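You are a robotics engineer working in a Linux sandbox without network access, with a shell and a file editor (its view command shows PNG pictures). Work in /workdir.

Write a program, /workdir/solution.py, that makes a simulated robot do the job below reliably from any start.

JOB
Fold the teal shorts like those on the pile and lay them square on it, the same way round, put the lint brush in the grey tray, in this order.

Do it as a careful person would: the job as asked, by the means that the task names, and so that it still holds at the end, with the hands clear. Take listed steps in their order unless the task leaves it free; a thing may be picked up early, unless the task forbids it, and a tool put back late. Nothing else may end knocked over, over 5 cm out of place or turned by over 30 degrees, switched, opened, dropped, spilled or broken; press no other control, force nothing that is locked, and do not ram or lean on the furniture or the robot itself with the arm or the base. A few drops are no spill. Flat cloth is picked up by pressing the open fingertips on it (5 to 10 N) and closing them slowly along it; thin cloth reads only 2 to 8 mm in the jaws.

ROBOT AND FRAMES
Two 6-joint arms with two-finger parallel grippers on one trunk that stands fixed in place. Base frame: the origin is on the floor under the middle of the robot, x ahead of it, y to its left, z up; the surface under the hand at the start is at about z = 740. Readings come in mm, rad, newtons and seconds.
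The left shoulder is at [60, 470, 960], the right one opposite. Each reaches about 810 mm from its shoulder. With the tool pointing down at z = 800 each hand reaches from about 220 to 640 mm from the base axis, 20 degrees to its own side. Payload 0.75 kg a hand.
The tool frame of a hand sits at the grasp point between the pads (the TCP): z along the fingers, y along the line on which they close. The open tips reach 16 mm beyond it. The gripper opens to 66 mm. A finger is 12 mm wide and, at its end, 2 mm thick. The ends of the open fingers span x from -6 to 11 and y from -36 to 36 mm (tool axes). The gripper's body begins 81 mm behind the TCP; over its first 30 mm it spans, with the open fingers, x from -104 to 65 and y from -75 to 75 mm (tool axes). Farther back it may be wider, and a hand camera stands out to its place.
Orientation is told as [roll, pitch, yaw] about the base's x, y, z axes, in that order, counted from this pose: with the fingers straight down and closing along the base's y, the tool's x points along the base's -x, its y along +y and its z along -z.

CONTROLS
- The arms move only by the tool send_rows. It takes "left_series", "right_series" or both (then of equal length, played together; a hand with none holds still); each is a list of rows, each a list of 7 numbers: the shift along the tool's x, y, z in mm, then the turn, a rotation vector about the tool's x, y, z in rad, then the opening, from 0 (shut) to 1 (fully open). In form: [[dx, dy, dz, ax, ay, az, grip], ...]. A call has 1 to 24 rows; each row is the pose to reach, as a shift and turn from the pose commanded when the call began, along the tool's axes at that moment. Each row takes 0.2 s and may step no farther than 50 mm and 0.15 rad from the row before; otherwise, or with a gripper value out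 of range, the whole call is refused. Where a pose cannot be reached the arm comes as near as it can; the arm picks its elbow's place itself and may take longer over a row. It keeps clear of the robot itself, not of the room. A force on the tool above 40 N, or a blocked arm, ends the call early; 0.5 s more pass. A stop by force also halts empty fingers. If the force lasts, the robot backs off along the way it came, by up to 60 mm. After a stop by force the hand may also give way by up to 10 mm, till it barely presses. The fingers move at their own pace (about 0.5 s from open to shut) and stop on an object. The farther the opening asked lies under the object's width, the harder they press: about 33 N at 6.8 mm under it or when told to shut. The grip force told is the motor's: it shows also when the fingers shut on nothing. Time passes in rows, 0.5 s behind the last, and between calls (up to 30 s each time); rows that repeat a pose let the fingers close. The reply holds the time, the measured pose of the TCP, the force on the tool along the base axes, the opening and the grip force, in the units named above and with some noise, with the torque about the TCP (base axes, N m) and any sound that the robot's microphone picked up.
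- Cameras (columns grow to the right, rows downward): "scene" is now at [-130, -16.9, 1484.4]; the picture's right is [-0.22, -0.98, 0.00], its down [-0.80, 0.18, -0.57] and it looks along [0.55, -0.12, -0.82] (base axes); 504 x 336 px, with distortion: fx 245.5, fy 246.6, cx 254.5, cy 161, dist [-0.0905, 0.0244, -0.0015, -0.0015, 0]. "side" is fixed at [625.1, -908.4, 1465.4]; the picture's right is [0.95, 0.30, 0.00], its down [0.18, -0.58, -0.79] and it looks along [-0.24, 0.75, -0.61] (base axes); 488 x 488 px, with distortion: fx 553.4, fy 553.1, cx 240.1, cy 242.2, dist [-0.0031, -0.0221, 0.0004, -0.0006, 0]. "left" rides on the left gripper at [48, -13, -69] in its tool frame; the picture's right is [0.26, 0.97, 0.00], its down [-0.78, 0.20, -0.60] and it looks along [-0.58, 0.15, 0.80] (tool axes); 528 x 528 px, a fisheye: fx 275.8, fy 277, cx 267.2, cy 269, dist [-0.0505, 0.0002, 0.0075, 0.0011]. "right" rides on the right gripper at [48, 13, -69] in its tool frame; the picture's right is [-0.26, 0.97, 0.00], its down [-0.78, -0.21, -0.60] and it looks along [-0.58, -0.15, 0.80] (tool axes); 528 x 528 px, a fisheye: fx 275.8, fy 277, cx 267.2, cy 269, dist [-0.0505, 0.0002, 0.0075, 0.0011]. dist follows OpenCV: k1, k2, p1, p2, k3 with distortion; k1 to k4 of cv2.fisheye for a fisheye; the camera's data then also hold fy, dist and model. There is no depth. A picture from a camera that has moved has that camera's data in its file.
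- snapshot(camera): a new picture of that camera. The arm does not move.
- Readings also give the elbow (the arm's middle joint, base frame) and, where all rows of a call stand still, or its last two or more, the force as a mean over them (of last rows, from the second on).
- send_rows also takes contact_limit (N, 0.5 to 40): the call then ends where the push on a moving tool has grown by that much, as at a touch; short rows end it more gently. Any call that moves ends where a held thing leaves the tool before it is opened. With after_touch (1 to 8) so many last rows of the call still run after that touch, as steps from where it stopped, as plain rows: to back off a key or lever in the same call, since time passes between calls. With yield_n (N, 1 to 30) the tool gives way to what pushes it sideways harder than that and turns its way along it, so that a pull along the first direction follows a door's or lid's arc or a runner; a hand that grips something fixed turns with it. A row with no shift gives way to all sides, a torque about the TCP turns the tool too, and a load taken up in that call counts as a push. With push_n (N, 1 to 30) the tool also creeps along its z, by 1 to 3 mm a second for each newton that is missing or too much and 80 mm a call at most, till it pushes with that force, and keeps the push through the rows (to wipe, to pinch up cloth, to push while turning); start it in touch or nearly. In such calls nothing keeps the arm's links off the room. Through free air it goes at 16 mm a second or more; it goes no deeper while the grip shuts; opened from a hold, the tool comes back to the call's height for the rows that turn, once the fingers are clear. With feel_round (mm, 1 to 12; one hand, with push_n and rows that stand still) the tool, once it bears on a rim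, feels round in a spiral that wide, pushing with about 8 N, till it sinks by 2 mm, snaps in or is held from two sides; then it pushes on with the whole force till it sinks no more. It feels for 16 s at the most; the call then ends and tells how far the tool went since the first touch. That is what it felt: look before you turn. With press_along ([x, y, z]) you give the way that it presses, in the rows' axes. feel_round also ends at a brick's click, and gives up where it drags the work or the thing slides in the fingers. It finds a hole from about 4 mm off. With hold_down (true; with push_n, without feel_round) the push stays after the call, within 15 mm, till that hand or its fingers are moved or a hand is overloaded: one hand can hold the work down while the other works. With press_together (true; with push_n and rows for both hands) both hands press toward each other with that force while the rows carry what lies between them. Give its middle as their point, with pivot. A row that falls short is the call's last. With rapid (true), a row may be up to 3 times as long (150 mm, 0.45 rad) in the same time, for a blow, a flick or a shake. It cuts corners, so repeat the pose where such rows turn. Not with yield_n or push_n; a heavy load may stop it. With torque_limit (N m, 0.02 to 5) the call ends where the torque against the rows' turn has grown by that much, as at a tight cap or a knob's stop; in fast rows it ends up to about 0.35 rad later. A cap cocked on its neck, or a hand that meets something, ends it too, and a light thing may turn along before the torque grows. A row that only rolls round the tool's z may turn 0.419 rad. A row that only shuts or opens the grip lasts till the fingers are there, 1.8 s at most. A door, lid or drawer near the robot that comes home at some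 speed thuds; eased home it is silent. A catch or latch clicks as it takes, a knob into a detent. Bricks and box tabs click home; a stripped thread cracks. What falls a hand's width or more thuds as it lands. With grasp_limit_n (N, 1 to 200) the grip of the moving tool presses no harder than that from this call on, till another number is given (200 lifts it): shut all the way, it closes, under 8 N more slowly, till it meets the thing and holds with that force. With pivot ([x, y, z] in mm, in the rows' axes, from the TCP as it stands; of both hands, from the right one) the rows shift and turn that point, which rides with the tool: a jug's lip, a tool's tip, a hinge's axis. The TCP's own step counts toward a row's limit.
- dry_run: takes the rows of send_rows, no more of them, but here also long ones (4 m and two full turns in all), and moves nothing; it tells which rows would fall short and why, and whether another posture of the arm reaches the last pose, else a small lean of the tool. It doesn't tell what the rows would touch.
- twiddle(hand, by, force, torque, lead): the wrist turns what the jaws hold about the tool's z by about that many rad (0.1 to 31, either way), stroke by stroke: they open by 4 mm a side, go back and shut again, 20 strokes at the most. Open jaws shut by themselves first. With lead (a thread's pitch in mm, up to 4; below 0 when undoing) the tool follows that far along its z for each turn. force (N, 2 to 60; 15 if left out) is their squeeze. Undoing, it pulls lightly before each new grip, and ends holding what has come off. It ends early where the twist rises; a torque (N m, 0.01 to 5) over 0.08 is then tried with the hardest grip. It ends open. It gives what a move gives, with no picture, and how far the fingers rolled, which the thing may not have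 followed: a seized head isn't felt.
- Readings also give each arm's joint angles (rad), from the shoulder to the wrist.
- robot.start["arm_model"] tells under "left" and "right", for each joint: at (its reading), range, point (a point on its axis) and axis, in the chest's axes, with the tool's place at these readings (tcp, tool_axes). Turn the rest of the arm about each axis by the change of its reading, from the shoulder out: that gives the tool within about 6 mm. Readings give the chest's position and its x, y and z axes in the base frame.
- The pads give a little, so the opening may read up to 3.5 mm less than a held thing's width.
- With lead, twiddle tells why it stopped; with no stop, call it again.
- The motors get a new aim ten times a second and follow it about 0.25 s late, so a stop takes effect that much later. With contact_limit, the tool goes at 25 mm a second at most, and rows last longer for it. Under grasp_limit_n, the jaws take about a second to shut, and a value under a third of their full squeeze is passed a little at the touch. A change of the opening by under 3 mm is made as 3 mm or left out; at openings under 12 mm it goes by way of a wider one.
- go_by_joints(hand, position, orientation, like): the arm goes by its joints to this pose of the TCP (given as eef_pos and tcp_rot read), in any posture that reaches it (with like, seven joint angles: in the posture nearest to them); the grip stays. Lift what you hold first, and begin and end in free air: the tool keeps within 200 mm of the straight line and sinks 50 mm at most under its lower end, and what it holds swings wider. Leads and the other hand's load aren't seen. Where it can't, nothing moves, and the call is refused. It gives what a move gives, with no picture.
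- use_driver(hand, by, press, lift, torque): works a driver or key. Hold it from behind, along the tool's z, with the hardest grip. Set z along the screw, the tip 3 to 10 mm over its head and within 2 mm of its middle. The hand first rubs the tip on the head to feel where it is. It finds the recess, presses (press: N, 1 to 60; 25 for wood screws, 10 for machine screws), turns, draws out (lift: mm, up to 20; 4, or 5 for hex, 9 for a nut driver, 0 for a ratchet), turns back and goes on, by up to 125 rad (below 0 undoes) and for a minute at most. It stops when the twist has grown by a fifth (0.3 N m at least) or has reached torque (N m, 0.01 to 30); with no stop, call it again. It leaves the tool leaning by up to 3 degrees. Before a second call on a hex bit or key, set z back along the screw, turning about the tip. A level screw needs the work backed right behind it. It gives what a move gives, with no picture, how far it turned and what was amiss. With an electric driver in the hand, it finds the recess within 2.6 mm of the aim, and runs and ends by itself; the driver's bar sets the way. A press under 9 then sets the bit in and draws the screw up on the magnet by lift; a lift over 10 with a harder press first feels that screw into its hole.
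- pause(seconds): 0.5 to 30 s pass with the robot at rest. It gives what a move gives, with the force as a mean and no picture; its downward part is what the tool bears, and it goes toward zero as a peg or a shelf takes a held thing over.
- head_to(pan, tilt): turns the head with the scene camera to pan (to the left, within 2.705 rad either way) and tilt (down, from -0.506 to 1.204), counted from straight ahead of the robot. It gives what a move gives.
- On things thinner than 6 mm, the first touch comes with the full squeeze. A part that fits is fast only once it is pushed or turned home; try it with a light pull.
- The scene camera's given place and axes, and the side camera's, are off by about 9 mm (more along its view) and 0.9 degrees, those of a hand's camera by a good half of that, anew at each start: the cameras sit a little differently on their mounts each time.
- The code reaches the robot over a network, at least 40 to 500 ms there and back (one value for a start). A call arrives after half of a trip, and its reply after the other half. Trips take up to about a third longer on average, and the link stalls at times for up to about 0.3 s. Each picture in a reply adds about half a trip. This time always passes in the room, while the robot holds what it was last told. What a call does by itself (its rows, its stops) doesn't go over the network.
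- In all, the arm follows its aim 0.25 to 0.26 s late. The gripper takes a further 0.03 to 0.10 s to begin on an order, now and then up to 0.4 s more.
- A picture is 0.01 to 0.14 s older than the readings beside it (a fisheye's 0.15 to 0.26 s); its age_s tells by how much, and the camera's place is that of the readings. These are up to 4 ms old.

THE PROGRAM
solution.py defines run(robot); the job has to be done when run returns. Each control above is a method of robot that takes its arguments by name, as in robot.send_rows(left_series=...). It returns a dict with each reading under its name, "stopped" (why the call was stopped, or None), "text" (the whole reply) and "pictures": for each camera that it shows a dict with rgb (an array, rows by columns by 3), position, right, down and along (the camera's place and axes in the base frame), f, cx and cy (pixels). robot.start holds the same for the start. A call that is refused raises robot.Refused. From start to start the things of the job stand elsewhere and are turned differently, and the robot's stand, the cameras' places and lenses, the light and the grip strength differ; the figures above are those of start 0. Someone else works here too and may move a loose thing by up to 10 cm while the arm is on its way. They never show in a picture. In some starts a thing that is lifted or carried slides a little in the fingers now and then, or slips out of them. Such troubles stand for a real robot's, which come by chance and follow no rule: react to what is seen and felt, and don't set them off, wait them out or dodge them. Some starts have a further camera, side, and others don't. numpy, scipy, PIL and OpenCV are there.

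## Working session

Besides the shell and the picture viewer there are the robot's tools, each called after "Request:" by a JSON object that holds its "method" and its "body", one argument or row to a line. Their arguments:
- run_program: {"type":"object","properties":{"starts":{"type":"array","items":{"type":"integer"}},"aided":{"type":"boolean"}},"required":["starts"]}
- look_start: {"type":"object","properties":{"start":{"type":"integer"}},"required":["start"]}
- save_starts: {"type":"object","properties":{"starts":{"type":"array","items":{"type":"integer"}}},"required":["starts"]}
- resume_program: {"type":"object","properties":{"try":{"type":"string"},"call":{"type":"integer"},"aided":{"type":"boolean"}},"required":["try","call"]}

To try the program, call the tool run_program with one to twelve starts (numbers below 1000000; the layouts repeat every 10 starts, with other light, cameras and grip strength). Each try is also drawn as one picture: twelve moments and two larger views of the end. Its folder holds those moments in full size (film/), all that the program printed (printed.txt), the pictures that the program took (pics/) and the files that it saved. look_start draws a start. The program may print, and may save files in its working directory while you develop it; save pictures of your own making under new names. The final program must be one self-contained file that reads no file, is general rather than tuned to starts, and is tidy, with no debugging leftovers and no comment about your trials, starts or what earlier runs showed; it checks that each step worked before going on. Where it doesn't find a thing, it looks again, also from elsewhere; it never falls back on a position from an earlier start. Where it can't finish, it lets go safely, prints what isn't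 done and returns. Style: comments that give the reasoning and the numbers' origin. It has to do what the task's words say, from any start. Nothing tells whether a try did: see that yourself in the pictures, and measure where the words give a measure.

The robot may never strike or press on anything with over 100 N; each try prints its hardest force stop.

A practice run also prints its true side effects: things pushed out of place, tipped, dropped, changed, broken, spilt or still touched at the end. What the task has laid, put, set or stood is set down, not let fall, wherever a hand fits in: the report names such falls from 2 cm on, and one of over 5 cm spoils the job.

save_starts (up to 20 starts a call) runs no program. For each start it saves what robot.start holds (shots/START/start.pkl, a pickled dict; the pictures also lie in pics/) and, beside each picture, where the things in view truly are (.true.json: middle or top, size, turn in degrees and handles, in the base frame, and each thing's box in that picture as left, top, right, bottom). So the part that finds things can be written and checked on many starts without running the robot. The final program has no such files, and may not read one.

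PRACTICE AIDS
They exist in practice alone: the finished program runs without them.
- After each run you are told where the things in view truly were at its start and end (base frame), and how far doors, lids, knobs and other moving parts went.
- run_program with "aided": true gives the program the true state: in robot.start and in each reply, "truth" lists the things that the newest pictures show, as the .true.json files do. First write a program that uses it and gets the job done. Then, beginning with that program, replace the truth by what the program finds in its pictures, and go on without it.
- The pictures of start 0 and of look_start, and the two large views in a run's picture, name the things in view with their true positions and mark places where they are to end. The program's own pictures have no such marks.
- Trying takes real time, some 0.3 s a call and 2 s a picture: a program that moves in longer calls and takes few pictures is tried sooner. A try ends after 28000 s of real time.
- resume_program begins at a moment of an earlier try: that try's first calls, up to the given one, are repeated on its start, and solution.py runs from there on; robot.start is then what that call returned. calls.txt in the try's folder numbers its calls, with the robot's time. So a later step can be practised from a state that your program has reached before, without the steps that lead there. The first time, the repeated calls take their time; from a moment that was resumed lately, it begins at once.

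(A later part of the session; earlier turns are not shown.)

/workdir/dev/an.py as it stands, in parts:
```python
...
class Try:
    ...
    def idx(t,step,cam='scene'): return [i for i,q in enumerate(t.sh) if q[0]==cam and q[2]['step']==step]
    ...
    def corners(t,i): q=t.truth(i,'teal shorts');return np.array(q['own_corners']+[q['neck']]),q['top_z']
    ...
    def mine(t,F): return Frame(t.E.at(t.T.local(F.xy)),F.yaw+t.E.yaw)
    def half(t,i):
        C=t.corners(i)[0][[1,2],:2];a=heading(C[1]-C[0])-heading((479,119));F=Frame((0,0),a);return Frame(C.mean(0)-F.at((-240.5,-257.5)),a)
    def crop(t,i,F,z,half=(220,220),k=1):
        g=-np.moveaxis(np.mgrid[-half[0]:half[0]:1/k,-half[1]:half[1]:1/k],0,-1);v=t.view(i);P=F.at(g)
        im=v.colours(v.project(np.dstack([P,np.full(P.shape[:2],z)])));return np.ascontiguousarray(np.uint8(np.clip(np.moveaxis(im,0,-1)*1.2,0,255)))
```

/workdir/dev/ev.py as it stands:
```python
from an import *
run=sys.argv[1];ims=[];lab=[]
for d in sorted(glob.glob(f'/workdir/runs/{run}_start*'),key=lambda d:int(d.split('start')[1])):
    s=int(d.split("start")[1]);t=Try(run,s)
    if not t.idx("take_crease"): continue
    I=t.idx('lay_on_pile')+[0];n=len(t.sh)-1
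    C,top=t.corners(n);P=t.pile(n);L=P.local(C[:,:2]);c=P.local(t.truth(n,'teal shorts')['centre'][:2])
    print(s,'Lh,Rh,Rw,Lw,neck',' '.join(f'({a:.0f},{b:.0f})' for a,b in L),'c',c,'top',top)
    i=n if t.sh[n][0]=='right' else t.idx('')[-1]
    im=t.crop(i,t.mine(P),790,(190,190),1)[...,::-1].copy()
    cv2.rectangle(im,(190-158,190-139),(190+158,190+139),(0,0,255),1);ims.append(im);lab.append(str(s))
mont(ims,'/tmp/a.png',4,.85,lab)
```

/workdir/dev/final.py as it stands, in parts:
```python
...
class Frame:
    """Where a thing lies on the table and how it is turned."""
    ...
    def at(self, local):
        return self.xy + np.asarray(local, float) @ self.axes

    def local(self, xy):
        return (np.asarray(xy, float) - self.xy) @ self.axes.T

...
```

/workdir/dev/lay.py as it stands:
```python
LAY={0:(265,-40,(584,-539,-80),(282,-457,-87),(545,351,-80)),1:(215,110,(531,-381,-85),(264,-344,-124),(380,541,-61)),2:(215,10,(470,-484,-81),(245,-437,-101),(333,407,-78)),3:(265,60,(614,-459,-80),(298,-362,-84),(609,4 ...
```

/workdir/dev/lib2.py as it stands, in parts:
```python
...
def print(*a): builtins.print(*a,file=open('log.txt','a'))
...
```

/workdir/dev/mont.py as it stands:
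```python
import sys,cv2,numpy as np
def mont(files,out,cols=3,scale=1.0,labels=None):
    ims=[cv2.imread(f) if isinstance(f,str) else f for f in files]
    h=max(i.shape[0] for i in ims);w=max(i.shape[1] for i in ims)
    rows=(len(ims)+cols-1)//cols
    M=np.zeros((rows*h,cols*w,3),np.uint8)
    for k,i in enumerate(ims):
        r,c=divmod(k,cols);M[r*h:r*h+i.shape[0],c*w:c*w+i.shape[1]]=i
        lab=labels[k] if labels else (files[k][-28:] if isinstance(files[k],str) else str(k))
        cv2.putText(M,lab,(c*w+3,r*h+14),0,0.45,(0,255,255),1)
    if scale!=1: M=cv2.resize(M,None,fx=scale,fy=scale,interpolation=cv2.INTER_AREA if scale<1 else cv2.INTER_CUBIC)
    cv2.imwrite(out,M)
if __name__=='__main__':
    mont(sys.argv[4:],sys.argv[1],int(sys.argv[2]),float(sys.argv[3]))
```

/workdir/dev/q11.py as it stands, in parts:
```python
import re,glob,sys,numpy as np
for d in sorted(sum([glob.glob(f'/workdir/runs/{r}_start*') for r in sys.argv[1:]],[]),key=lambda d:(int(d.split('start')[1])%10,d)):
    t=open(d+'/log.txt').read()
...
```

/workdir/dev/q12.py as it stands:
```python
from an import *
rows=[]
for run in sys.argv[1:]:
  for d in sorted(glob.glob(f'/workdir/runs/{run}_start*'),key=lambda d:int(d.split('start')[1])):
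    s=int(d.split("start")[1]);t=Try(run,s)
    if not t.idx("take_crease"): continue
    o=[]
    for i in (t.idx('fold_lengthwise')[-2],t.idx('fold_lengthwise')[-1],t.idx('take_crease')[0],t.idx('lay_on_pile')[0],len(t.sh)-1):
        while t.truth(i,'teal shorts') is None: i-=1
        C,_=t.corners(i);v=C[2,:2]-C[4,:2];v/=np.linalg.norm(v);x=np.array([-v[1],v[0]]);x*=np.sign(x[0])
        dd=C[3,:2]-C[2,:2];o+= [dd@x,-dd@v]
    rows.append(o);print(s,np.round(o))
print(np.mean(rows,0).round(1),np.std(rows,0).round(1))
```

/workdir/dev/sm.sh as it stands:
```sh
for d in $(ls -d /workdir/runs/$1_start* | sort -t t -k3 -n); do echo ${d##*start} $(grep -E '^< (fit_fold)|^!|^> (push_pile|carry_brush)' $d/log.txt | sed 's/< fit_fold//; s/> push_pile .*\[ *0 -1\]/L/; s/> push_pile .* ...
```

Request:
{"method": "run_program", "body": {
  "starts": [307,310,311,312,313,314,315,316,317,318,319],
  "aided": true
}}

```text
start 307: the program ran to its end; ended at 428 s after 233 calls; force stops 0; side effects: none; picture: runs/031_start307/film.png
truly, at the start (base frame, mm): teal shorts middle [503.0, 110.0, 743.0], its own corners (two of the hem, then the upper outer ends) [[265.0, 427.0, 746.0], [265.0, -207.0, 746.0], [745.0, -88.0, 747.0], [744.0, 305.0, 751.0]], the middle of its top edge [745.0, 110.0, 742.0], 100% lying open; lint brush middle [388.0, -326.0, 751.0], turned -112.0 degrees; spare tray top [441.0, 556.0, 744.0], turned -104.0 degrees; grey tray middle [441.0, 556.0, 754.0], turned -104.0 degrees
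truly, at the end (base frame, mm): teal shorts middle [579.0, -393.0, 781.0], its own corners (two of the hem, then the upper outer ends) [[637.0, -577.0, 757.0], [679.0, -555.0, 776.0], [745.0, -410.0, 776.0], [744.0, -416.0, 789.0]], the middle of its top edge [708.0, -228.0, 790.0], 33% lying open; lint brush middle [445.0, 554.0, 755.0], turned 166.0 degrees; spare tray top [441.0, 556.0, 744.0], turned -104.0 degrees; grey tray middle [441.0, 556.0, 754.0], turned -104.0 degrees

start 310: the program ran to its end; ended at 311 s after 210 calls; force stops 0; side effects: none; picture: runs/031_start310/film.png
truly, at the start (base frame, mm): teal shorts middle [503.0, -40.0, 743.0], its own corners (two of the hem, then the upper outer ends) [[265.0, 277.0, 746.0], [265.0, -357.0, 746.0], [744.0, -239.0, 747.0], [744.0, 154.0, 751.0]], the middle of its top edge [745.0, -40.0, 742.0], 100% lying open; lint brush middle [282.0, -457.0, 751.0], turned -87.0 degrees; spare tray top [545.0, 351.0, 744.0], turned -80.0 degrees; grey tray middle [545.0, 351.0, 754.0], turned -80.0 degrees
truly, at the end (base frame, mm): teal shorts middle [547.0, -522.0, 781.0], its own corners (two of the hem, then the upper outer ends) [[592.0, -653.0, 774.0], [651.0, -684.0, 774.0], [712.0, -553.0, 774.0], [708.0, -543.0, 793.0]], the middle of its top edge [675.0, -359.0, 784.0], 32% lying open; lint brush middle [549.0, 349.0, 755.0], turned -171.0 degrees; spare tray top [545.0, 351.0, 744.0], turned -80.0 degrees; flow valve middle [110.0, 740.0, 761.0], turned 0.0 degrees; flow valve middle [60.0, 740.0, 761.0], turned 0.0 degrees; folded teal shorts middle [573.0, -534.0, 764.0], turned -79.0 degrees; folded teal shorts middle [567.0, -531.0, 748.0], turned -82.0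 degrees; valve block middle [60.0, 740.0, 747.0], turned 0.0 degrees; flow valve middle [10.0, 740.0, 761.0], turned 0.0 degrees; red cartridge middle [120.0, 890.0, 781.0], turned 0.0 degrees; grey tray middle [545.0, 351.0, 754.0], turned -80.0 degrees; blue cartridge middle [70.0, 890.0, 781.0], turned 0.0 degrees

start 311: the program ran to its end; ended at 276 s after 207 calls; force stops 0; side effects: none; picture: runs/031_start311/film.png
truly, at the start (base frame, mm): teal shorts middle [453.0, 110.0, 743.0], its own corners (two of the hem, then the upper outer ends) [[215.0, 427.0, 746.0], [215.0, -207.0, 746.0], [694.0, -89.0, 747.0], [694.0, 304.0, 751.0]], the middle of its top edge [695.0, 110.0, 742.0], 100% lying open; lint brush middle [264.0, -344.0, 751.0], turned -124.0 degrees; spare tray top [380.0, 541.0, 744.0], turned -61.0 degrees; grey tray middle [380.0, 541.0, 754.0], turned -61.0 degrees; folded teal shorts middle [531.0, -381.0, 764.0], turned -85.0 degrees; folded teal shorts middle [524.0, -376.0, 748.0], turned -88.0 degrees
truly, at the end (base frame, mm): teal shorts middle [505.0, -351.0, 781.0], its own corners (two of the hem, then the upper outer ends) [[558.0, -517.0, 775.0], [605.0, -512.0, 774.0], [676.0, -377.0, 771.0], [665.0, -375.0, 792.0]], the middle of its top edge [635.0, -190.0, 792.0], 32% lying open; lint brush middle [387.0, 537.0, 755.0], turned -151.0 degrees; spare tray top [380.0, 541.0, 744.0], turned -61.0 degrees; grey tray middle [380.0, 541.0, 754.0], turned -61.0 degrees; folded teal shorts middle [521.0, -366.0, 764.0], turned -80.0 degrees; folded teal shorts middle [514.0, -363.0, 748.0], turned -83.0 degrees

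start 312: the program ran to its end; ended at 345 s after 210 calls; force stops 0; side effects: none; picture: runs/031_start312/film.png
truly, at the start (base frame, mm): teal shorts middle [453.0, 10.0, 743.0], its own corners (two of the hem, then the upper outer ends) [[215.0, 327.0, 746.0], [215.0, -307.0, 746.0], [694.0, -189.0, 747.0], [694.0, 204.0, 751.0]], the middle of its top edge [695.0, 10.0, 742.0], 100% lying open; lint brush middle [245.0, -437.0, 751.0], turned -101.0 degrees; spare tray top [333.0, 407.0, 744.0], turned -78.0 degrees; grey tray middle [333.0, 407.0, 754.0], turned -78.0 degrees
truly, at the end (base frame, mm): teal shorts middle [448.0, -466.0, 781.0], its own corners (two of the hem, then the upper outer ends) [[506.0, -628.0, 773.0], [566.0, -616.0, 778.0], [622.0, -483.0, 776.0], [604.0, -496.0, 790.0]], the middle of its top edge [576.0, -305.0, 793.0], 33% lying open; lint brush middle [342.0, 404.0, 755.0], turned -168.0 degrees; spare tray top [333.0, 407.0, 744.0], turned -78.0 degrees; grey tray middle [333.0, 407.0, 754.0], turned -78.0 degrees; folded teal shorts middle [476.0, -484.0, 764.0], turned -79.0 degrees; folded teal shorts middle [470.0, -482.0, 748.0], turned -81.0 degrees; flow valve middle [60.0, 790.0, 761.0], turned 0.0 degrees; flow valve middle [10.0, 790.0, 761.0], turned 0.0 degrees; valve block middle [10.0, 790.0, 747.0], turned 0.0 degrees

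start 313: the program ran to its end; ended at 320 s after 203 calls; force stops 0; side effects: none; picture: runs/031_start313/film.png
truly, at the start (base frame, mm): teal shorts middle [503.0, 60.0, 743.0], its own corners (two of the hem, then the upper outer ends) [[265.0, 377.0, 746.0], [265.0, -257.0, 746.0], [745.0, -138.0, 747.0], [744.0, 255.0, 751.0]], the middle of its top edge [745.0, 60.0, 742.0], 100% lying open; lint brush middle [298.0, -362.0, 751.0], turned -84.0 degrees; spare tray top [609.0, 457.0, 744.0], turned -57.0 degrees
truly, at the end (base frame, mm): teal shorts middle [580.0, -438.0, 781.0], its own corners (two of the hem, then the upper outer ends) [[655.0, -589.0, 774.0], [703.0, -580.0, 776.0], [749.0, -445.0, 775.0], [743.0, -462.0, 785.0]], the middle of its top edge [701.0, -272.0, 791.0], 32% lying open; lint brush middle [615.0, 456.0, 755.0], turned -146.0 degrees; spare tray top [609.0, 457.0, 744.0], turned -57.0 degrees; flow valve middle [110.0, 840.0, 761.0], turned 0.0 degrees; folded teal shorts middle [603.0, -455.0, 764.0], turned -77.0 degrees; folded teal shorts middle [596.0, -452.0, 748.0], turned -80.0 degrees; flow valve middle [60.0, 840.0, 761.0], turned 0.0 degrees; valve block middle [60.0, 840.0, 747.0], turned 0.0 degrees; grey tray middle [609.0, 457.0, 754.0], turned -57.0 degrees

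start 314: the program ran to its end; ended at 341 s after 211 calls; force stops 0; side effects: none; picture: runs/031_start314/film.png
truly, at the start (base frame, mm): teal shorts middle [453.0, 110.0, 743.0], its own corners (two of the hem, then the upper outer ends) [[215.0, 427.0, 746.0], [215.0, -207.0, 746.0], [695.0, -88.0, 747.0], [694.0, 305.0, 751.0]], the middle of its top edge [695.0, 110.0, 742.0], 100% lying open; lint brush middle [282.0, -419.0, 751.0], turned -90.0 degrees; spare tray top [467.0, 529.0, 744.0], turned -90.0 degrees; grey tray middle [467.0, 529.0, 754.0], turned -90.0 degrees
truly, at the end (base frame, mm): teal shorts middle [538.0, -401.0, 781.0], its own corners (two of the hem, then the upper outer ends) [[612.0, -565.0, 768.0], [656.0, -549.0, 776.0], [709.0, -404.0, 773.0], [702.0, -415.0, 788.0]], the middle of its top edge [653.0, -228.0, 792.0], 32% lying open; lint brush middle [475.0, 527.0, 755.0], turned -179.0 degrees; spare tray top [467.0, 529.0, 744.0], turned -90.0 degrees; grey tray middle [467.0, 529.0, 754.0], turned -90.0 degrees; folded teal shorts middle [560.0, -414.0, 764.0], turned -76.0 degrees; folded teal shorts middle [553.0, -410.0, 748.0], turned -78.0 degrees

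start 315: the program ran to its end; ended at 328 s after 238 calls; force stops 0; side effects: none; picture: runs/031_start315/film.png
truly, at the start (base frame, mm): teal shorts middle [503.0, 60.0, 743.0], its own corners (two of the hem, then the upper outer ends) [[265.0, 377.0, 746.0], [265.0, -257.0, 746.0], [744.0, -139.0, 747.0], [744.0, 254.0, 751.0]], the middle of its top edge [745.0, 60.0, 742.0], 100% lying open; lint brush middle [354.0, -441.0, 751.0], turned -128.0 degrees; spare tray top [560.0, 508.0, 744.0], turned -60.0 degrees; grey tray middle [560.0, 508.0, 754.0], turned -60.0 degrees
truly, at the end (base frame, mm): teal shorts middle [593.0, -435.0, 781.0], its own corners (two of the hem, then the upper outer ends) [[681.0, -572.0, 774.0], [725.0, -578.0, 774.0], [767.0, -440.0, 776.0], [754.0, -438.0, 795.0]], the middle of its top edge [703.0, -259.0, 789.0], 33% lying open; lint brush middle [568.0, 508.0, 755.0], turned -150.0 degrees; spare tray top [560.0, 508.0, 744.0], turned -60.0 degrees; grey tray middle [560.0, 508.0, 754.0], turned -60.0 degrees

start 316: the program ran to its end; ended at 338 s after 205 calls; force stops 0; side effects: none; picture: runs/031_start316/film.png
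truly, at the start (base frame, mm): teal shorts middle [453.0, 60.0, 743.0], its own corners (two of the hem, then the upper outer ends) [[215.0, 377.0, 746.0], [215.0, -257.0, 746.0], [694.0, -139.0, 747.0], [694.0, 254.0, 751.0]], the middle of its top edge [695.0, 60.0, 742.0], 100% lying open; lint brush middle [250.0, -435.0, 751.0], turned -86.0 degrees; spare tray top [540.0, 489.0, 744.0], turned -68.0 degrees; grey tray middle [540.0, 489.0, 754.0], turned -68.0 degrees; folded teal shorts middle [500.0, -438.0, 764.0], turned -95.0 degrees; folded teal shorts middle [494.0, -432.0, 748.0], turned -98.0 degrees
truly, at the end (base frame, mm): teal shorts middle [470.0, -419.0, 781.0], its own corners (two of the hem, then the upper outer ends) [[485.0, -576.0, 773.0], [549.0, -590.0, 775.0], [632.0, -466.0, 774.0], [621.0, -474.0, 793.0]], the middle of its top edge [620.0, -281.0, 792.0], 32% lying open; lint brush middle [550.0, 490.0, 755.0], turned -158.0 degrees; spare tray top [540.0, 489.0, 744.0], turned -68.0 degrees; folded teal shorts middle [489.0, -434.0, 764.0], turned -91.0 degrees; folded teal shorts middle [483.0, -429.0, 748.0], turned -94.0 degrees; grey tray middle [540.0, 489.0, 754.0], turned -68.0 degrees; flow valve middle [60.0, 840.0, 761.0], turned 0.0 degrees

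start 317: the program ran to its end; ended at 324 s after 211 calls; force stops 0; side effects: none; picture: runs/031_start317/film.png
truly, at the start (base frame, mm): teal shorts middle [503.0, 110.0, 743.0], its own corners (two of the hem, then the upper outer ends) [[265.0, 427.0, 746.0], [265.0, -207.0, 746.0], [744.0, -89.0, 747.0], [744.0, 304.0, 751.0]], the middle of its top edge [745.0, 110.0, 742.0], 100% lying open; lint brush middle [387.0, -326.0, 751.0], turned -112.0 degrees; spare tray top [441.0, 556.0, 744.0], turned -104.0 degrees; grey tray middle [441.0, 556.0, 754.0], turned -104.0 degrees
truly, at the end (base frame, mm): teal shorts middle [581.0, -388.0, 781.0], its own corners (two of the hem, then the upper outer ends) [[626.0, -567.0, 765.0], [663.0, -559.0, 778.0], [751.0, -412.0, 776.0], [746.0, -416.0, 789.0]], the middle of its top edge [716.0, -228.0, 789.0], 32% lying open; lint brush middle [447.0, 557.0, 755.0], turned 164.0 degrees; spare tray top [441.0, 556.0, 744.0], turned -104.0 degrees; grey tray middle [441.0, 556.0, 754.0], turned -104.0 degrees

start 318: the program ran to its end; ended at 314 s after 230 calls; force stops 0; side effects: none; picture: runs/031_start318/film.png
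truly, at the start (base frame, mm): teal shorts middle [453.0, 110.0, 743.0], its own corners (two of the hem, then the upper outer ends) [[215.0, 427.0, 746.0], [215.0, -207.0, 746.0], [695.0, -88.0, 747.0], [694.0, 305.0, 751.0]], the middle of its top edge [695.0, 110.0, 742.0], 100% lying open; lint brush middle [285.0, -400.0, 751.0], turned -69.0 degrees; spare tray top [408.0, 530.0, 744.0], turned -116.0 degrees; grey tray middle [408.0, 530.0, 754.0], turned -116.0 degrees; folded teal shorts middle [577.0, -376.0, 764.0], turned -99.0 degrees; folded teal shorts middle [571.0, -369.0, 748.0], turned -101.0 degrees
truly, at the end (base frame, mm): teal shorts middle [552.0, -358.0, 781.0], its own corners (two of the hem, then the upper outer ends) [[502.0, -479.0, 773.0], [603.0, -542.0, 774.0], [726.0, -394.0, 773.0], [719.0, -417.0, 780.0]], the middle of its top edge [720.0, -223.0, 794.0], 34% lying open; lint brush middle [409.0, 526.0, 755.0], turned 156.0 degrees; spare tray top [408.0, 530.0, 744.0], turned -116.0 degrees; grey tray middle [408.0, 530.0, 754.0], turned -116.0 degrees; folded teal shorts middle [574.0, -375.0, 764.0], turned -93.0 degrees

start 319: the program ran to its end; ended at 295 s after 216 calls; force stops 0; side effects: none; picture: runs/031_start319/film.png
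truly, at the start (base frame, mm): teal shorts middle [453.0, 10.0, 743.0], its own corners (two of the hem, then the upper outer ends) [[215.0, 327.0, 746.0], [215.0, -307.0, 746.0], [694.0, -189.0, 747.0], [694.0, 204.0, 751.0]], the middle of its top edge [695.0, 10.0, 742.0], 100% lying open; lint brush middle [284.0, -496.0, 751.0], turned -77.0 degrees; spare tray top [377.0, 450.0, 744.0], turned -90.0 degrees; grey tray middle [377.0, 450.0, 754.0], turned -90.0 degrees
truly, at the end (base frame, mm): teal shorts middle [538.0, -483.0, 781.0], its own corners (two of the hem, then the upper outer ends) [[616.0, -642.0, 767.0], [657.0, -636.0, 774.0], [706.0, -501.0, 777.0], [702.0, -490.0, 790.0]], the middle of its top edge [655.0, -311.0, 783.0], 32% lying open; lint brush middle [387.0, 448.0, 755.0], turned -179.0 degrees; spare tray top [377.0, 450.0, 744.0], turned -90.0 degrees; grey tray middle [377.0, 450.0, 754.0], turned -90.0 degrees; folded teal shorts middle [565.0, -493.0, 764.0], turned -75.0 degrees; folded teal shorts middle [558.0, -490.0, 748.0], turned -78.0 degrees; flow valve middle [60.0, 790.0, 761.0], turned 0.0 degrees; valve block middle [10.0, 790.0, 747.0], turned 0.0 degrees
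```

```bash
cd /workdir/dev; python3 ev.py 031; python3 q12.py 031; sh sm.sh 031; cat ../runs/031_start*/printed.txt
```

```text
307 Lh,Rh,Rw,Lw,neck (-1,-171) (44,-157) (135,-26) (133,-31) (130,160) c [-26.  20.] top 809.0
310 Lh,Rh,Rw,Lw,neck (-4,-120) (48,-162) (133,-45) (131,-35) (134,152) c [-23.  17.] top 801.0
311 Lh,Rh,Rw,Lw,neck (10,-155) (57,-158) (151,-38) (140,-34) (143,154) c [-13.  18.] top 813.0
312 Lh,Rh,Rw,Lw,neck (2,-147) (63,-147) (144,-27) (123,-36) (132,157) c [-24.  23.] top 813.0
313 Lh,Rh,Rw,Lw,neck (21,-142) (69,-144) (145,-23) (135,-38) (137,156) c [-19.  22.] top 807.0
314 Lh,Rh,Rw,Lw,neck (14,-159) (60,-154) (147,-26) (138,-35) (135,158) c [-18.  18.] top 805.0
315 Lh,Rh,Rw,Lw,neck (22,-141) (63,-158) (141,-37) (129,-32) (130,154) c [-25.  15.] top 805.0
316 Lh,Rh,Rw,Lw,neck (-2,-142) (63,-155) (144,-29) (133,-38) (128,155) c [-19.  15.] top 809.0
317 Lh,Rh,Rw,Lw,neck (-8,-169) (30,-166) (138,-32) (132,-36) (129,155) c [-27.  15.] top 813.0
318 Lh,Rh,Rw,Lw,neck (-66,-108) (38,-165) (153,-11) (147,-34) (138,159) c [-23.  16.] top 817.0
319 Lh,Rh,Rw,Lw,neck (11,-157) (52,-162) (134,-44) (133,-33) (134,153) c [-23.  17.] top 804.0
307 [-5. -3. -5. -2. -4. -1. -4. -2. -2. -6.]
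310 [ 2.  9.  2.  9.  1. 10. -1.  9. -2. 11.]
311 [ -1.   8.  -1.   8.  -1.   9.  -7.   8. -10.   4.]
312 [ -6.   3.  -5.   2.  -6.   2. -17.  -7. -21.  -8.]
313 [ -3.   5.  -3.   2.  -3.   3.  -7.  -3. -10. -15.]
314 [ -3.  -2.  -3.  -2.  -3.  -2.  -8.  -6. -10.  -8.]
315 [ -3.   8.  -3.   8.  -4.   9. -10.   4. -12.   6.]
316 [ -1.   2.  -2.   1.  -2.   3.  -8.  -4. -11.  -7.]
317 [-7. -3. -7. -3. -8. -2. -6. -2. -6. -3.]
318 [-14. -22. -14. -22. -14. -22. -15. -22.  -8. -23.]
319 [ 1. 11.  1. 10.  1. 10. -0. 10. -1. 12.]
[-4.  2. -4.  1. -4.  2. -8. -1. -8. -3.] [ 4.  9.  4.  8.  4.  9.  5.  9.  5. 10.]
307 [82.8 88.3] [-11.4 -7.7] [-12.8 -12.9] [-7.3 -6.8] Br [-10.8 -3.1] L N L Br Bl Bl l7.4/16 r8.2/17
310 [96.9 99.2] [95.9 98.2] [-4.1 -4.3] [-11. -11.6] [-18.1 -8.3] [-15.8 -1.9] L L N Br Bl l7.8/15 r7.8/17
311 [108.8 105.7] [ 97.2 100.7] [ 93.5 100.1] [ -7.1 -10.1] [ -9.5 -18.2] [-13.2 -11. ] [-14.3 -4.7] L Br Br Bl l7.1/26 r7.5/28
312 [84.2 92.5] [-10.5 -14.5] [-11.5 -16.5] [-18.2 -13.3] [-16.2 -6.3] L L Br Bl l7.5/24 r7.8/19
313 [101.6 97.3] [96.4 96. ] [92.8 96.1] [-4.7 -5.8] [-10.1 -13.9] [-11.2 -11.3] [-16. -6.3] L L N Br Bl l7.0/18 r8.6/8
314 [93.3 97.5] [ -9.7 -13.8] [-11.7 -16.6] [-7.4 -7. ] [-8.6 -7. ] L Br N L Bl ! carry_brush Stopped('stopped Bl l7.5/17 r7.1/22
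315 [102.1 102.9] [95.1 97.6] [-6.1 -9.8] [ -7.9 -13.9] [-7.7 -9.5] Br [-7.2 -3.8] L Br N L Bl Bl l9.5/22 r8.3/23
316 [92.7 97.1] [ -9. -12.5] [-12.9 -18.9] [ -8.4 -13. ] [-12.4 -7.6] L L Br N Bl l7.2/23 r6.8/28
317 [88.8 92. ] [-11.6 -9.7] [-11.7 -11. ] [-9.8 -5. ] Br [-10.8 -1.4] L N L Br Bl l7.0/24 r5.9/33
318 [101.5 105. ] [ 95.8 103. ] [-16.6 -11.2] [-16.6 -10.9] [ 7.7 -2.7] [-2.6 -5.6] L L N Br Bl l5.8/24 r8.3/32
319 [104.2 99.3] [91.6 93.5] [-5.8 -5.5] [-8.8 -9.4] [-15. -10.4] [-15.4 -2.8] L L N Br ! set_down Stopped('stopped in ! carry_brush Stopped('stopped Br Bl l6.8/25 r7.6/29
```

View /tmp/a.png

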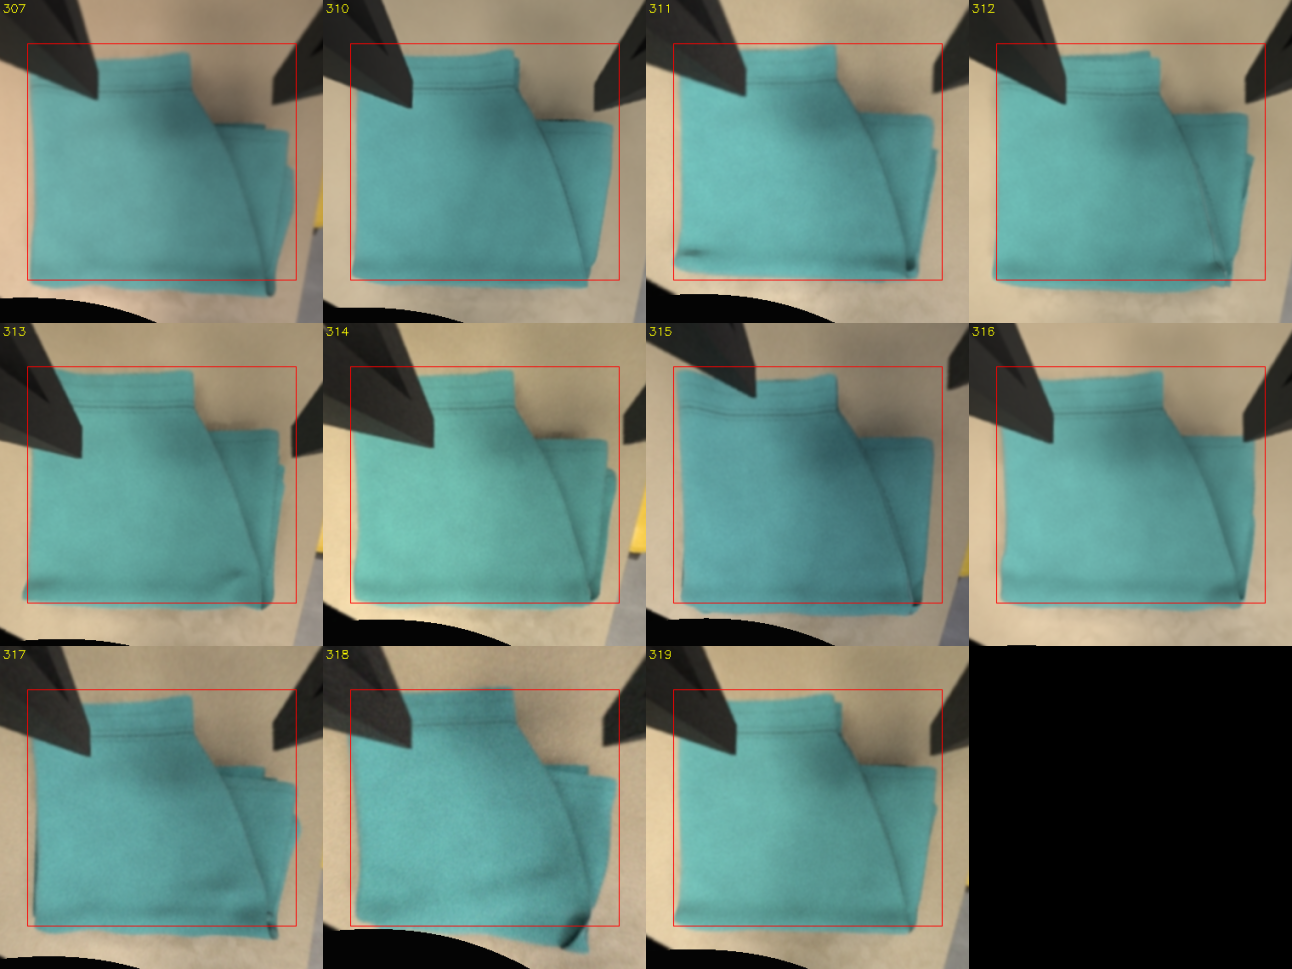

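```bash
cd /workdir/dev; sed -n '/> take_hem_corner/,/< lay_on_pile/p' ../runs/031_start318/log.txt | cut -c1-190 | grep -v "^< find_shorts" | sed -n '14,75p'; cat > q13.py <<'EOF'
from an import *
t=Try(sys.argv[1],int(sys.argv[2]));ims=[];lab=[]
I=[i for i,q in enumerate(t.sh) if q[0]=='scene' and q[2]['step'] in('turn_up','take_side_seam','fold_lengthwise','take_crease','lay_on_pile','slide_shorts')]
for i in I:
    F=t.mine(t.half(i)) if t.sh[i][2]['step']!='lay_on_pile' else t.mine(t.half(t.idx('take_crease')[0]))
    ims.append(t.crop(i,Frame(F.at((-240,-100)),F.yaw),745,(290,290),.75)[...,::-1].copy());lab.append(f"{i} {t.sh[i][2]['step']}")
mont(ims,'/tmp/a.png',4,.8,lab)
EOF
python3 q13.py 031 318
```

```text
      [50.9] l 7 T [235.  413.4 741.7] e [0.2 0.8 1.2] F [-1.7  0.  13.5] w 42.6 0.3 
      [52.2] l 4 P [235.1 413.4 741.7] e [ 0.1  0.  -0. ] F [-2.9 -0.4 11.5] w 42.6 0.1 
FELT {'left': 0.0, 'right': 0.0}
      [53.7] l 1  [236.3 413.4 741.9] e [ 1.2 -0.   0.1] F [-3.9  0.7  8.6] w 2.5 32.8 
      [54.9] l 3  [232.4 412.2 766.2] e [-3.8 -1.2 -3.6] F [ 1.2  0.3 -5.7] w 2.5 33.2 
< pinch True
   #13 SH [[222,428,766],[219,-204,745],[684,-76,745],[682,319,750]] n[684,123,742] top782 B(285,-400,751,-69,t0) T(408,530,-26) P(577,-376,-9)
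< fit_part F(680,120,1.6)
< take_hem_corner F(680,120,1.6)
> pull_within_reach  F(680,120,1.6)
< pull_within_reach F(680,120,1.6)
> turn_up  F(680,120,1.6)
   #14 SH [[222,428,767],[219,-204,745],[684,-76,745],[682,319,750]] n[684,123,742] top782 B(285,-400,751,-69,t0) T(408,530,-26) P(577,-376,-9)
< fit_part F(682,118,0.9)
      [59.7] l 17  [249.2  55.2 836. ] e [16.2 14.  -4. ] F [-2.1  5.8  1.7] w 2.5 32.9 
   #15 SH [[237,71,829],[219,-204,744],[685,-76,745],[680,137,755]] n[684,124,742] top852 B(285,-400,751,-69,t0) P(577,-376,-9)
< fit_part F(682,118,0.9)
< fit_fold [101.5 105. ]
      [60.9] l 2  [243.7  51.2 836. ] e [ 3.4 -3.9 -0. ] F [ 2.4 -2.6  0.1] w 2.5 33.2 
   #16 SH [[231,68,828],[219,-204,744],[685,-76,745],[679,126,755]] n[684,124,742] top852 B(285,-400,751,-69,t0) P(577,-376,-9)
< fit_part F(682,118,0.8)
< fit_fold [ 95.8 103. ]
< turn_up (F(682,118,0.8),-30.1)
> take_side_seam  F(682,118,0.8) -30.1
      [65.1] r 16  [413.7   0.3 779.3] e [ -4.8  -3.7 -12.4] F [-4.5 -4.9  4.3] w 66.0 0.1 
      [66.0] r 2  [420.4  25.3 777.1] e [2.2 1.3 0.4] F [-6.7 -5.7  3.1] w 66.0 0.0 
      [67.2] r 3  [419.   68.  777.3] e [ 1.5 -1.   0.5] F [-6.2 -6.3  4.1] w 66.0 0.1 
      [68.4] r 3  [419.1 115.1 776.8] e [ 2.2  1.1 -0. ] F [-7.3 -7.7  4.1] w 66.0 0.1 
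      [69.8] r 4  [416.5 109.5 768.8] e [ -2.6  -0.6 -13. ] F [ 5.9  7.  -1. ] w 2.3 33.5 
      [70.6] r 1  [416.5 109.4 768.9] e [-0.  -0.1  0.1] F [6.2 6.9 0.6] w 2.3 33.4 
< take_side_seam None
   #18 SH [[230,69,827],[219,-204,744],[685,-76,745],[677,121,755]] n[684,124,742] top851 B(285,-400,751,-69,t0) T(408,530,-26)
      [72.9] l 7  [237.1 -37.2 841.2] e [12.9  6.3  1.2] F [1.  8.2 1.7] w 2.5 33.5 
      [72.9] r 7  [417.9   2.  824.7] e [-10.7   5.3  -5.3] F [ 5.7  8.  -6.5] w 2.3 33.3 
      [73.7] r 1  [418.9  -1.6 825.4] e [-9.7  1.7 -4.6] F [-4.5  1.  -6.5] w 2.3 33.3 
      [75.3] l 5  [ 247.6 -123.5  821.1] e [22.2  4.9  1.1] F [ 3.7 10.1  2.2] w 2.5 33.2 
      [75.3] r 5  [427.9 -84.9 812.5] e [-2.   3.4  2.5] F [ 2.1  7.4 -8.7] w 2.3 33.1 
      [76.3] l 3  [ 232.1 -142.1  815.2] e [ 6.1 21.3  3.7] F [ 2.8 12.   1.3] w 2.5 33.1 
      [76.3] r 3  [434.1 -99.5 810.2] e [ 4.   8.8 24.2] F [-4.3  1.1  2.6] w 2.3 32.9 
      [77.3] r 2  [ 432.9 -110.4  787.7] e [ 2.8 -2.   1.7] F [-3.2  1.7  2.4] w 2.3 33.0 
   #19 SH [[216,-127,804],[216,-204,743],[685,-76,743],[671,-98,749]] n[682,95,765] top829 B(285,-400,751,-69,t0) P(571,-369,-11) P(577,-376,-9)
< fit_fold [-16.6 -11.2]
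      [78.3] l 3  [ 230.9 -142.5  814.5] e [ 4.6 40.9  3.3] F [ 2.8 10.7  1. ] w 2.5 32.9 
      [78.3] r 3  [ 432.7 -110.6  786.8] e [-0.3  1.   2.8] F [-3.1  1.6  2.8] w 2.3 32.8 
< fit_fold [-16.6 -10.9]
      [79.4] l 1  [ 199.8 -150.1  813.9] e [-31.1  -7.6  -0.5] F [-2.4 11.1  1.5] w 35.4 0.1 
      [79.4] r 1  [ 442.  -120.6  786.4] e [  9.3 -10.   -0.5] F [ 1.  -0.5  2.6] w 16.1 0.1 
      [81.6] l 8  [ 197.5 -133.4  889. ] e [ -2.2  -3.3 -15. ] F [  2.1 -13.7  -2. ] w 35.4 0.1 
      [81.6] r 8  [ 442.8 -179.2  857.3] e [ 0.8  1.4 -9.1] F [ 7.2  3.4 -5. ] w 16.1 0.0 
      [85.9] l 18  [ 279.5  575.2 1008.3] e [-10.5 -12.3  -1.7] F [-4.8 -4.4 -5. ] w 66.0 0.0 
      [85.9] r 18  [ 285.8 -589.6 1011.4] e [-4.2 -2.1  1.4] F [ 0.4 -1.3 -4.4] w 65.8 0.1 
< fold_lengthwise None
   #22 SH [[238,-110,752],[216,-204,743],[685,-76,743],[671,-98,749]] n[682,95,765] top790 B(285,-400,751,-69,t0) T(408,530,-26) P(577,-376,-9)
< fit_part F(692,94,-2.3)
< fit_fold [ 7.7 -2.7]
   #24 SH [[238,-110,752],[216,-204,743],[685,-76,743],[671,-98,749]] n[682,95,765] top790 B(285,-400,751,-69,t0) T(408,530,-26)
< find_pile F(578,-387,-8.1)
< find_tray F(400,523,-25.7)
< find_brush F(287,-410,-67.5)
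< plan_meeting (F(440,-190,10.0),F(692,299,0.0))
> slide_shorts  F(692,94,-2.3) F(692,299,0.0)
> drag  left F(692,94,-2.3) F(692,299,0.0) (-255.0,-45.0) 745.5 -90.0
```

View /tmp/a.png

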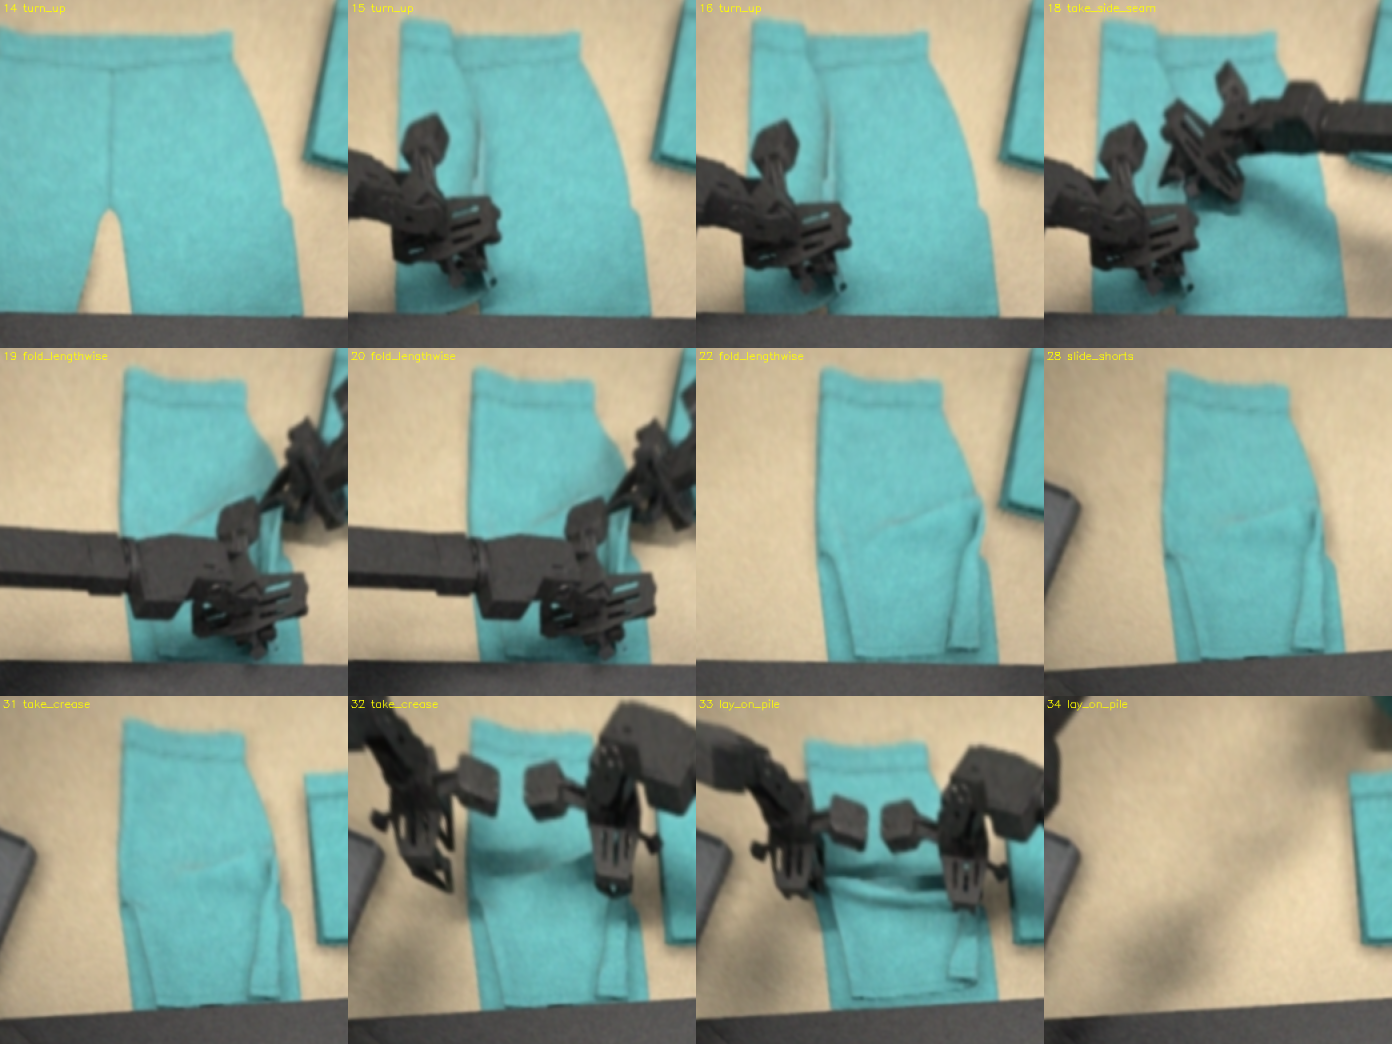

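```bash
cd /workdir/dev; cat > q14.py <<'EOF'
from an import *
import re
rows=[];ims=[];lab=[]
for d in sorted(sum([glob.glob(f'/workdir/runs/{r}_start*') for r in sys.argv[1:]],[]),key=lambda d:(int(d.split('start')[1])%10,d)):
    s=int(d.split("start")[1]);t=Try(d[14:17],s)
    if not t.idx("take_crease"): continue
    I=t.idx('fold_lengthwise');i=I[-1];F=t.half(i)
    C=F.local(t.corners(i)[0][:,:2]);H=F.local(t.corners(I[-2])[0][:,:2])
    L='\n'.join(t.log);seg=L[L.index('< take_side_seam'):L.index('< fold_lengthwise')]
    ls=[x for x in seg.splitlines() if '] l ' in x]
    k=[j for j,x in enumerate(ls) if float(x.split(' w ')[1].split()[0])>20][0]
    g=lambda x:[np.array(m.split(),float) for m in re.findall(r'\[([-\d\. ]+)\]',x)[1:3]]
    p,e=g(ls[k-1]);p2,e2=g(ls[k])
    hem=L[L.index('> take_hem_corner'):L.index('< take_hem_corner')];w=[x for x in hem.splitlines() if '] l ' in x][-1].split(' w ')[1]
    print(d[14:17],s,'Lh-Rh',C[0]-C[1],'held',H[0]-H[1],'tip',p,'short',e,'jump',e2,'w',w)
    ims.append(t.crop(i,Frame(t.mine(F).at((-340,-160)),t.mine(F).yaw),745,(170,190),.6)[...,::-1].copy());lab.append(str(s))
mont(ims,'/tmp/a.png',7,.95,lab)
EOF
python3 q14.py 027 028 030 031
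```

```text
027 210 Lh-Rh [19. 10.] held [-1. 46.] tip [ 231. -245.  814.] short [ 8. 10.  0.] jump [-20.  -5.  -0.] w 2.3 32.9 
028 220 Lh-Rh [  4. -13.] held [-17.  45.] tip [ 230. -254.  814.] short [4. 0. 2.] jump [-19.  -4.  -2.] w 1.9 31.4 
030 300 Lh-Rh [22.  9.] held [ 2. 48.] tip [ 233. -247.  815.] short [10.  8.  1.] jump [-22.  -5.  -0.] w 2.4 33.2 
031 310 Lh-Rh [ 4. -4.] held [-15.  50.] tip [ 224. -251.  814.] short [ 5.  4. -3.] jump [-14.  -4.   1.] w 2.3 21.2 
027 211 Lh-Rh [22. -6.] held [13. 42.] tip [ 227. -180.  812.] short [ 3.  2. -1.] jump [-13.  -4.   1.] w 2.4 31.7 
028 221 Lh-Rh [ 7. -4.] held [ 2. 37.] tip [ 228. -179.  814.] short [ 4. -0.  1.] jump [-10.  -3.  -0.] w 2.3 33.1 
030 301 Lh-Rh [30. -8.] held [15. 41.] tip [ 231. -184.  807.] short [ 3.  1. -3.] jump [-9. -4.  2.] w 2.0 32.7 
031 311 Lh-Rh [21. -2.] held [16. 39.] tip [ 227. -176.  813.] short [ 4.  3. -1.] jump [-19.  -6.   1.] w 2.7 32.9 
027 212 Lh-Rh [-1.  9.] held [-12.  43.] tip [ 254. -257.  797.] short [ 7. -0.  3.] jump [2. 0. 0.] w 2.2 32.0 
028 222 Lh-Rh [12. 13.] held [-2. 56.] tip [ 254. -244.  803.] short [13. 14.  5.] jump [-32.  -8.  -1.] w 2.6 32.5 
030 302 Lh-Rh [ 5. 14.] held [-1. 56.] tip [ 247. -248.  805.] short [10. 10.  3.] jump [-29.  -7.  -1.] w 2.6 25.8 
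031 312 Lh-Rh [13. 13.] held [-6. 60.] tip [ 252. -240.  801.] short [11. 17.  2.] jump [-32.  -8.  -2.] w 2.4 32.8 
027 213 Lh-Rh [23.  1.] held [11. 35.] tip [ 285. -222.  774.] short [14.  4. -1.] jump [-57. -18.  -0.] w 2.2 33.4 
028 223 Lh-Rh [ 7. -3.] held [-3. 40.] tip [ 281. -226.  777.] short [8. 0. 2.] jump [-27.  -7.  -2.] w 2.8 20.8 
030 303 Lh-Rh [18.  6.] held [ 7. 35.] tip [ 287. -229.  775.] short [9. 2. 0.] jump [-35. -11.  -1.] w 2.2 33.0 
031 313 Lh-Rh [18.  6.] held [ 9. 33.] tip [ 290. -225.  773.] short [ 9.  2. -2.] jump [-40. -13.   1.] w 2.4 27.0 
027 214 Lh-Rh [19.  3.] held [ 4. 42.] tip [ 230. -172.  810.] short [ 3.  2. -1.] jump [1. 0. 0.] w 2.2 33.0 
028 224 Lh-Rh [ 5. -1.] held [-9. 39.] tip [ 233. -177.  808.] short [ 3.  3. -1.] jump [3. 1. 0.] w 2.0 29.9 
030 304 Lh-Rh [4. 3.] held [-4. 40.] tip [ 231. -176.  810.] short [ 5.  3. -2.] jump [2. 0. 1.] w 2.5 22.1 
031 314 Lh-Rh [ 23. -16.] held [11. 39.] tip [ 235. -178.  807.] short [ 5.  2. -0.] jump [ 2. -0.  0.] w 2.7 26.0 
027 215 Lh-Rh [10. -4.] held [-4. 35.] tip [ 294. -227.  775.] short [7. 1. 0.] jump [-21.  -7.  -1.] w 2.3 25.8 
028 225 Lh-Rh [18. -1.] held [ 7. 27.] tip [ 291. -229.  779.] short [10.  1.  4.] jump [-25.  -8.  -2.] w 2.6 33.3 
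030 305 Lh-Rh [15. -5.] held [ 4. 27.] tip [ 294. -232.  780.] short [ 8. -1.  5.] jump [-20.  -6.  -1.] w 3.2 21.9 
031 315 Lh-Rh [22. -0.] held [10. 26.] tip [ 296. -229.  781.] short [14.  0.  6.] jump [-56. -14.  -7.] w 2.2 23.9 
027 216 Lh-Rh [24. -1.] held [ 8. 28.] tip [ 241. -228.  805.] short [ 4. -0.  4.] jump [ 1. -0.  0.] w 1.6 33.1 
028 226 Lh-Rh [ 22. -11.] held [ 4. 28.] tip [ 239. -228.  810.] short [ 7. -0.  4.] jump [ 2. -0.  0.] w 1.9 32.9 
030 306 Lh-Rh [12.  1.] held [ 5. 31.] tip [ 238. -229.  804.] short [ 4.  2. -1.] jump [ 4.  1. -1.] w 2.3 32.9 
031 316 Lh-Rh [18.  4.] held [ 1. 30.] tip [ 240. -225.  806.] short [3. 0. 4.] jump [ 1. -0. -0.] w 2.0 33.1 
027 217 Lh-Rh [12.  5.] held [ 3. 29.] tip [ 292. -175.  774.] short [ 8.  2. -1.] jump [-21.  -9.  -0.] w 3.0 24.0 
028 227 Lh-Rh [-1.  4.] held [-5. 36.] tip [ 290. -173.  775.] short [ 6.  2. -0.] jump [-15.  -6.   1.] w 2.3 32.9 
030 307 Lh-Rh [14.  4.] held [ 3. 31.] tip [ 293. -175.  774.] short [ 6.  1. -2.] jump [-16.  -7.   0.] w 2.9 23.2 
031 307 Lh-Rh [15. -9.] held [-5. 29.] tip [ 296. -178.  776.] short [6. 2. 1.] jump [-21.  -8.  -1.] w 1.9 23.0 
031 317 Lh-Rh [15. -6.] held [-7. 42.] tip [ 292. -174.  775.] short [ 7.  4. -0.] jump [-23.  -9.  -0.] w 2.1 32.5 
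027 218 Lh-Rh [16.  5.] held [ 4. 27.] tip [ 234. -182.  806.] short [ 2.  1. -1.] jump [-6. -2.  0.] w 2.2 30.2 
030 228 Lh-Rh [12. -6.] held [ 3. 33.] tip [ 240. -183.  803.] short [ 6.  0. -2.] jump [-17.  -6.   1.] w 2.1 33.2 
031 318 Lh-Rh [24. 93.] held [ 2. 77.] tip [ 231. -142.  814.] short [ 5. 41.  3.] jump [-31.  -8.  -0.] w 2.5 33.2 
027 219 Lh-Rh [17. -1.] held [-6. 46.] tip [ 223. -262.  810.] short [ 1. -0. -5.] jump [-9. -2.  1.] w 2.1 25.2 
028 229 Lh-Rh [10. -8.] held [-13.  47.] tip [ 222. -263.  811.] short [ 1. -0. -5.] jump [-14.  -4.   2.] w 1.9 32.8 
030 309 Lh-Rh [13. 16.] held [ 5. 58.] tip [ 226. -256.  818.] short [7. 7. 0.] jump [-17.  -3.  -2.] w 2.9 20.4 
031 319 Lh-Rh [23. -3.] held [ 6. 40.] tip [ 228. -261.  801.] short [  3.   0. -11.] jump [-19.  -4.  -1.] w 1.8 33.1 
```

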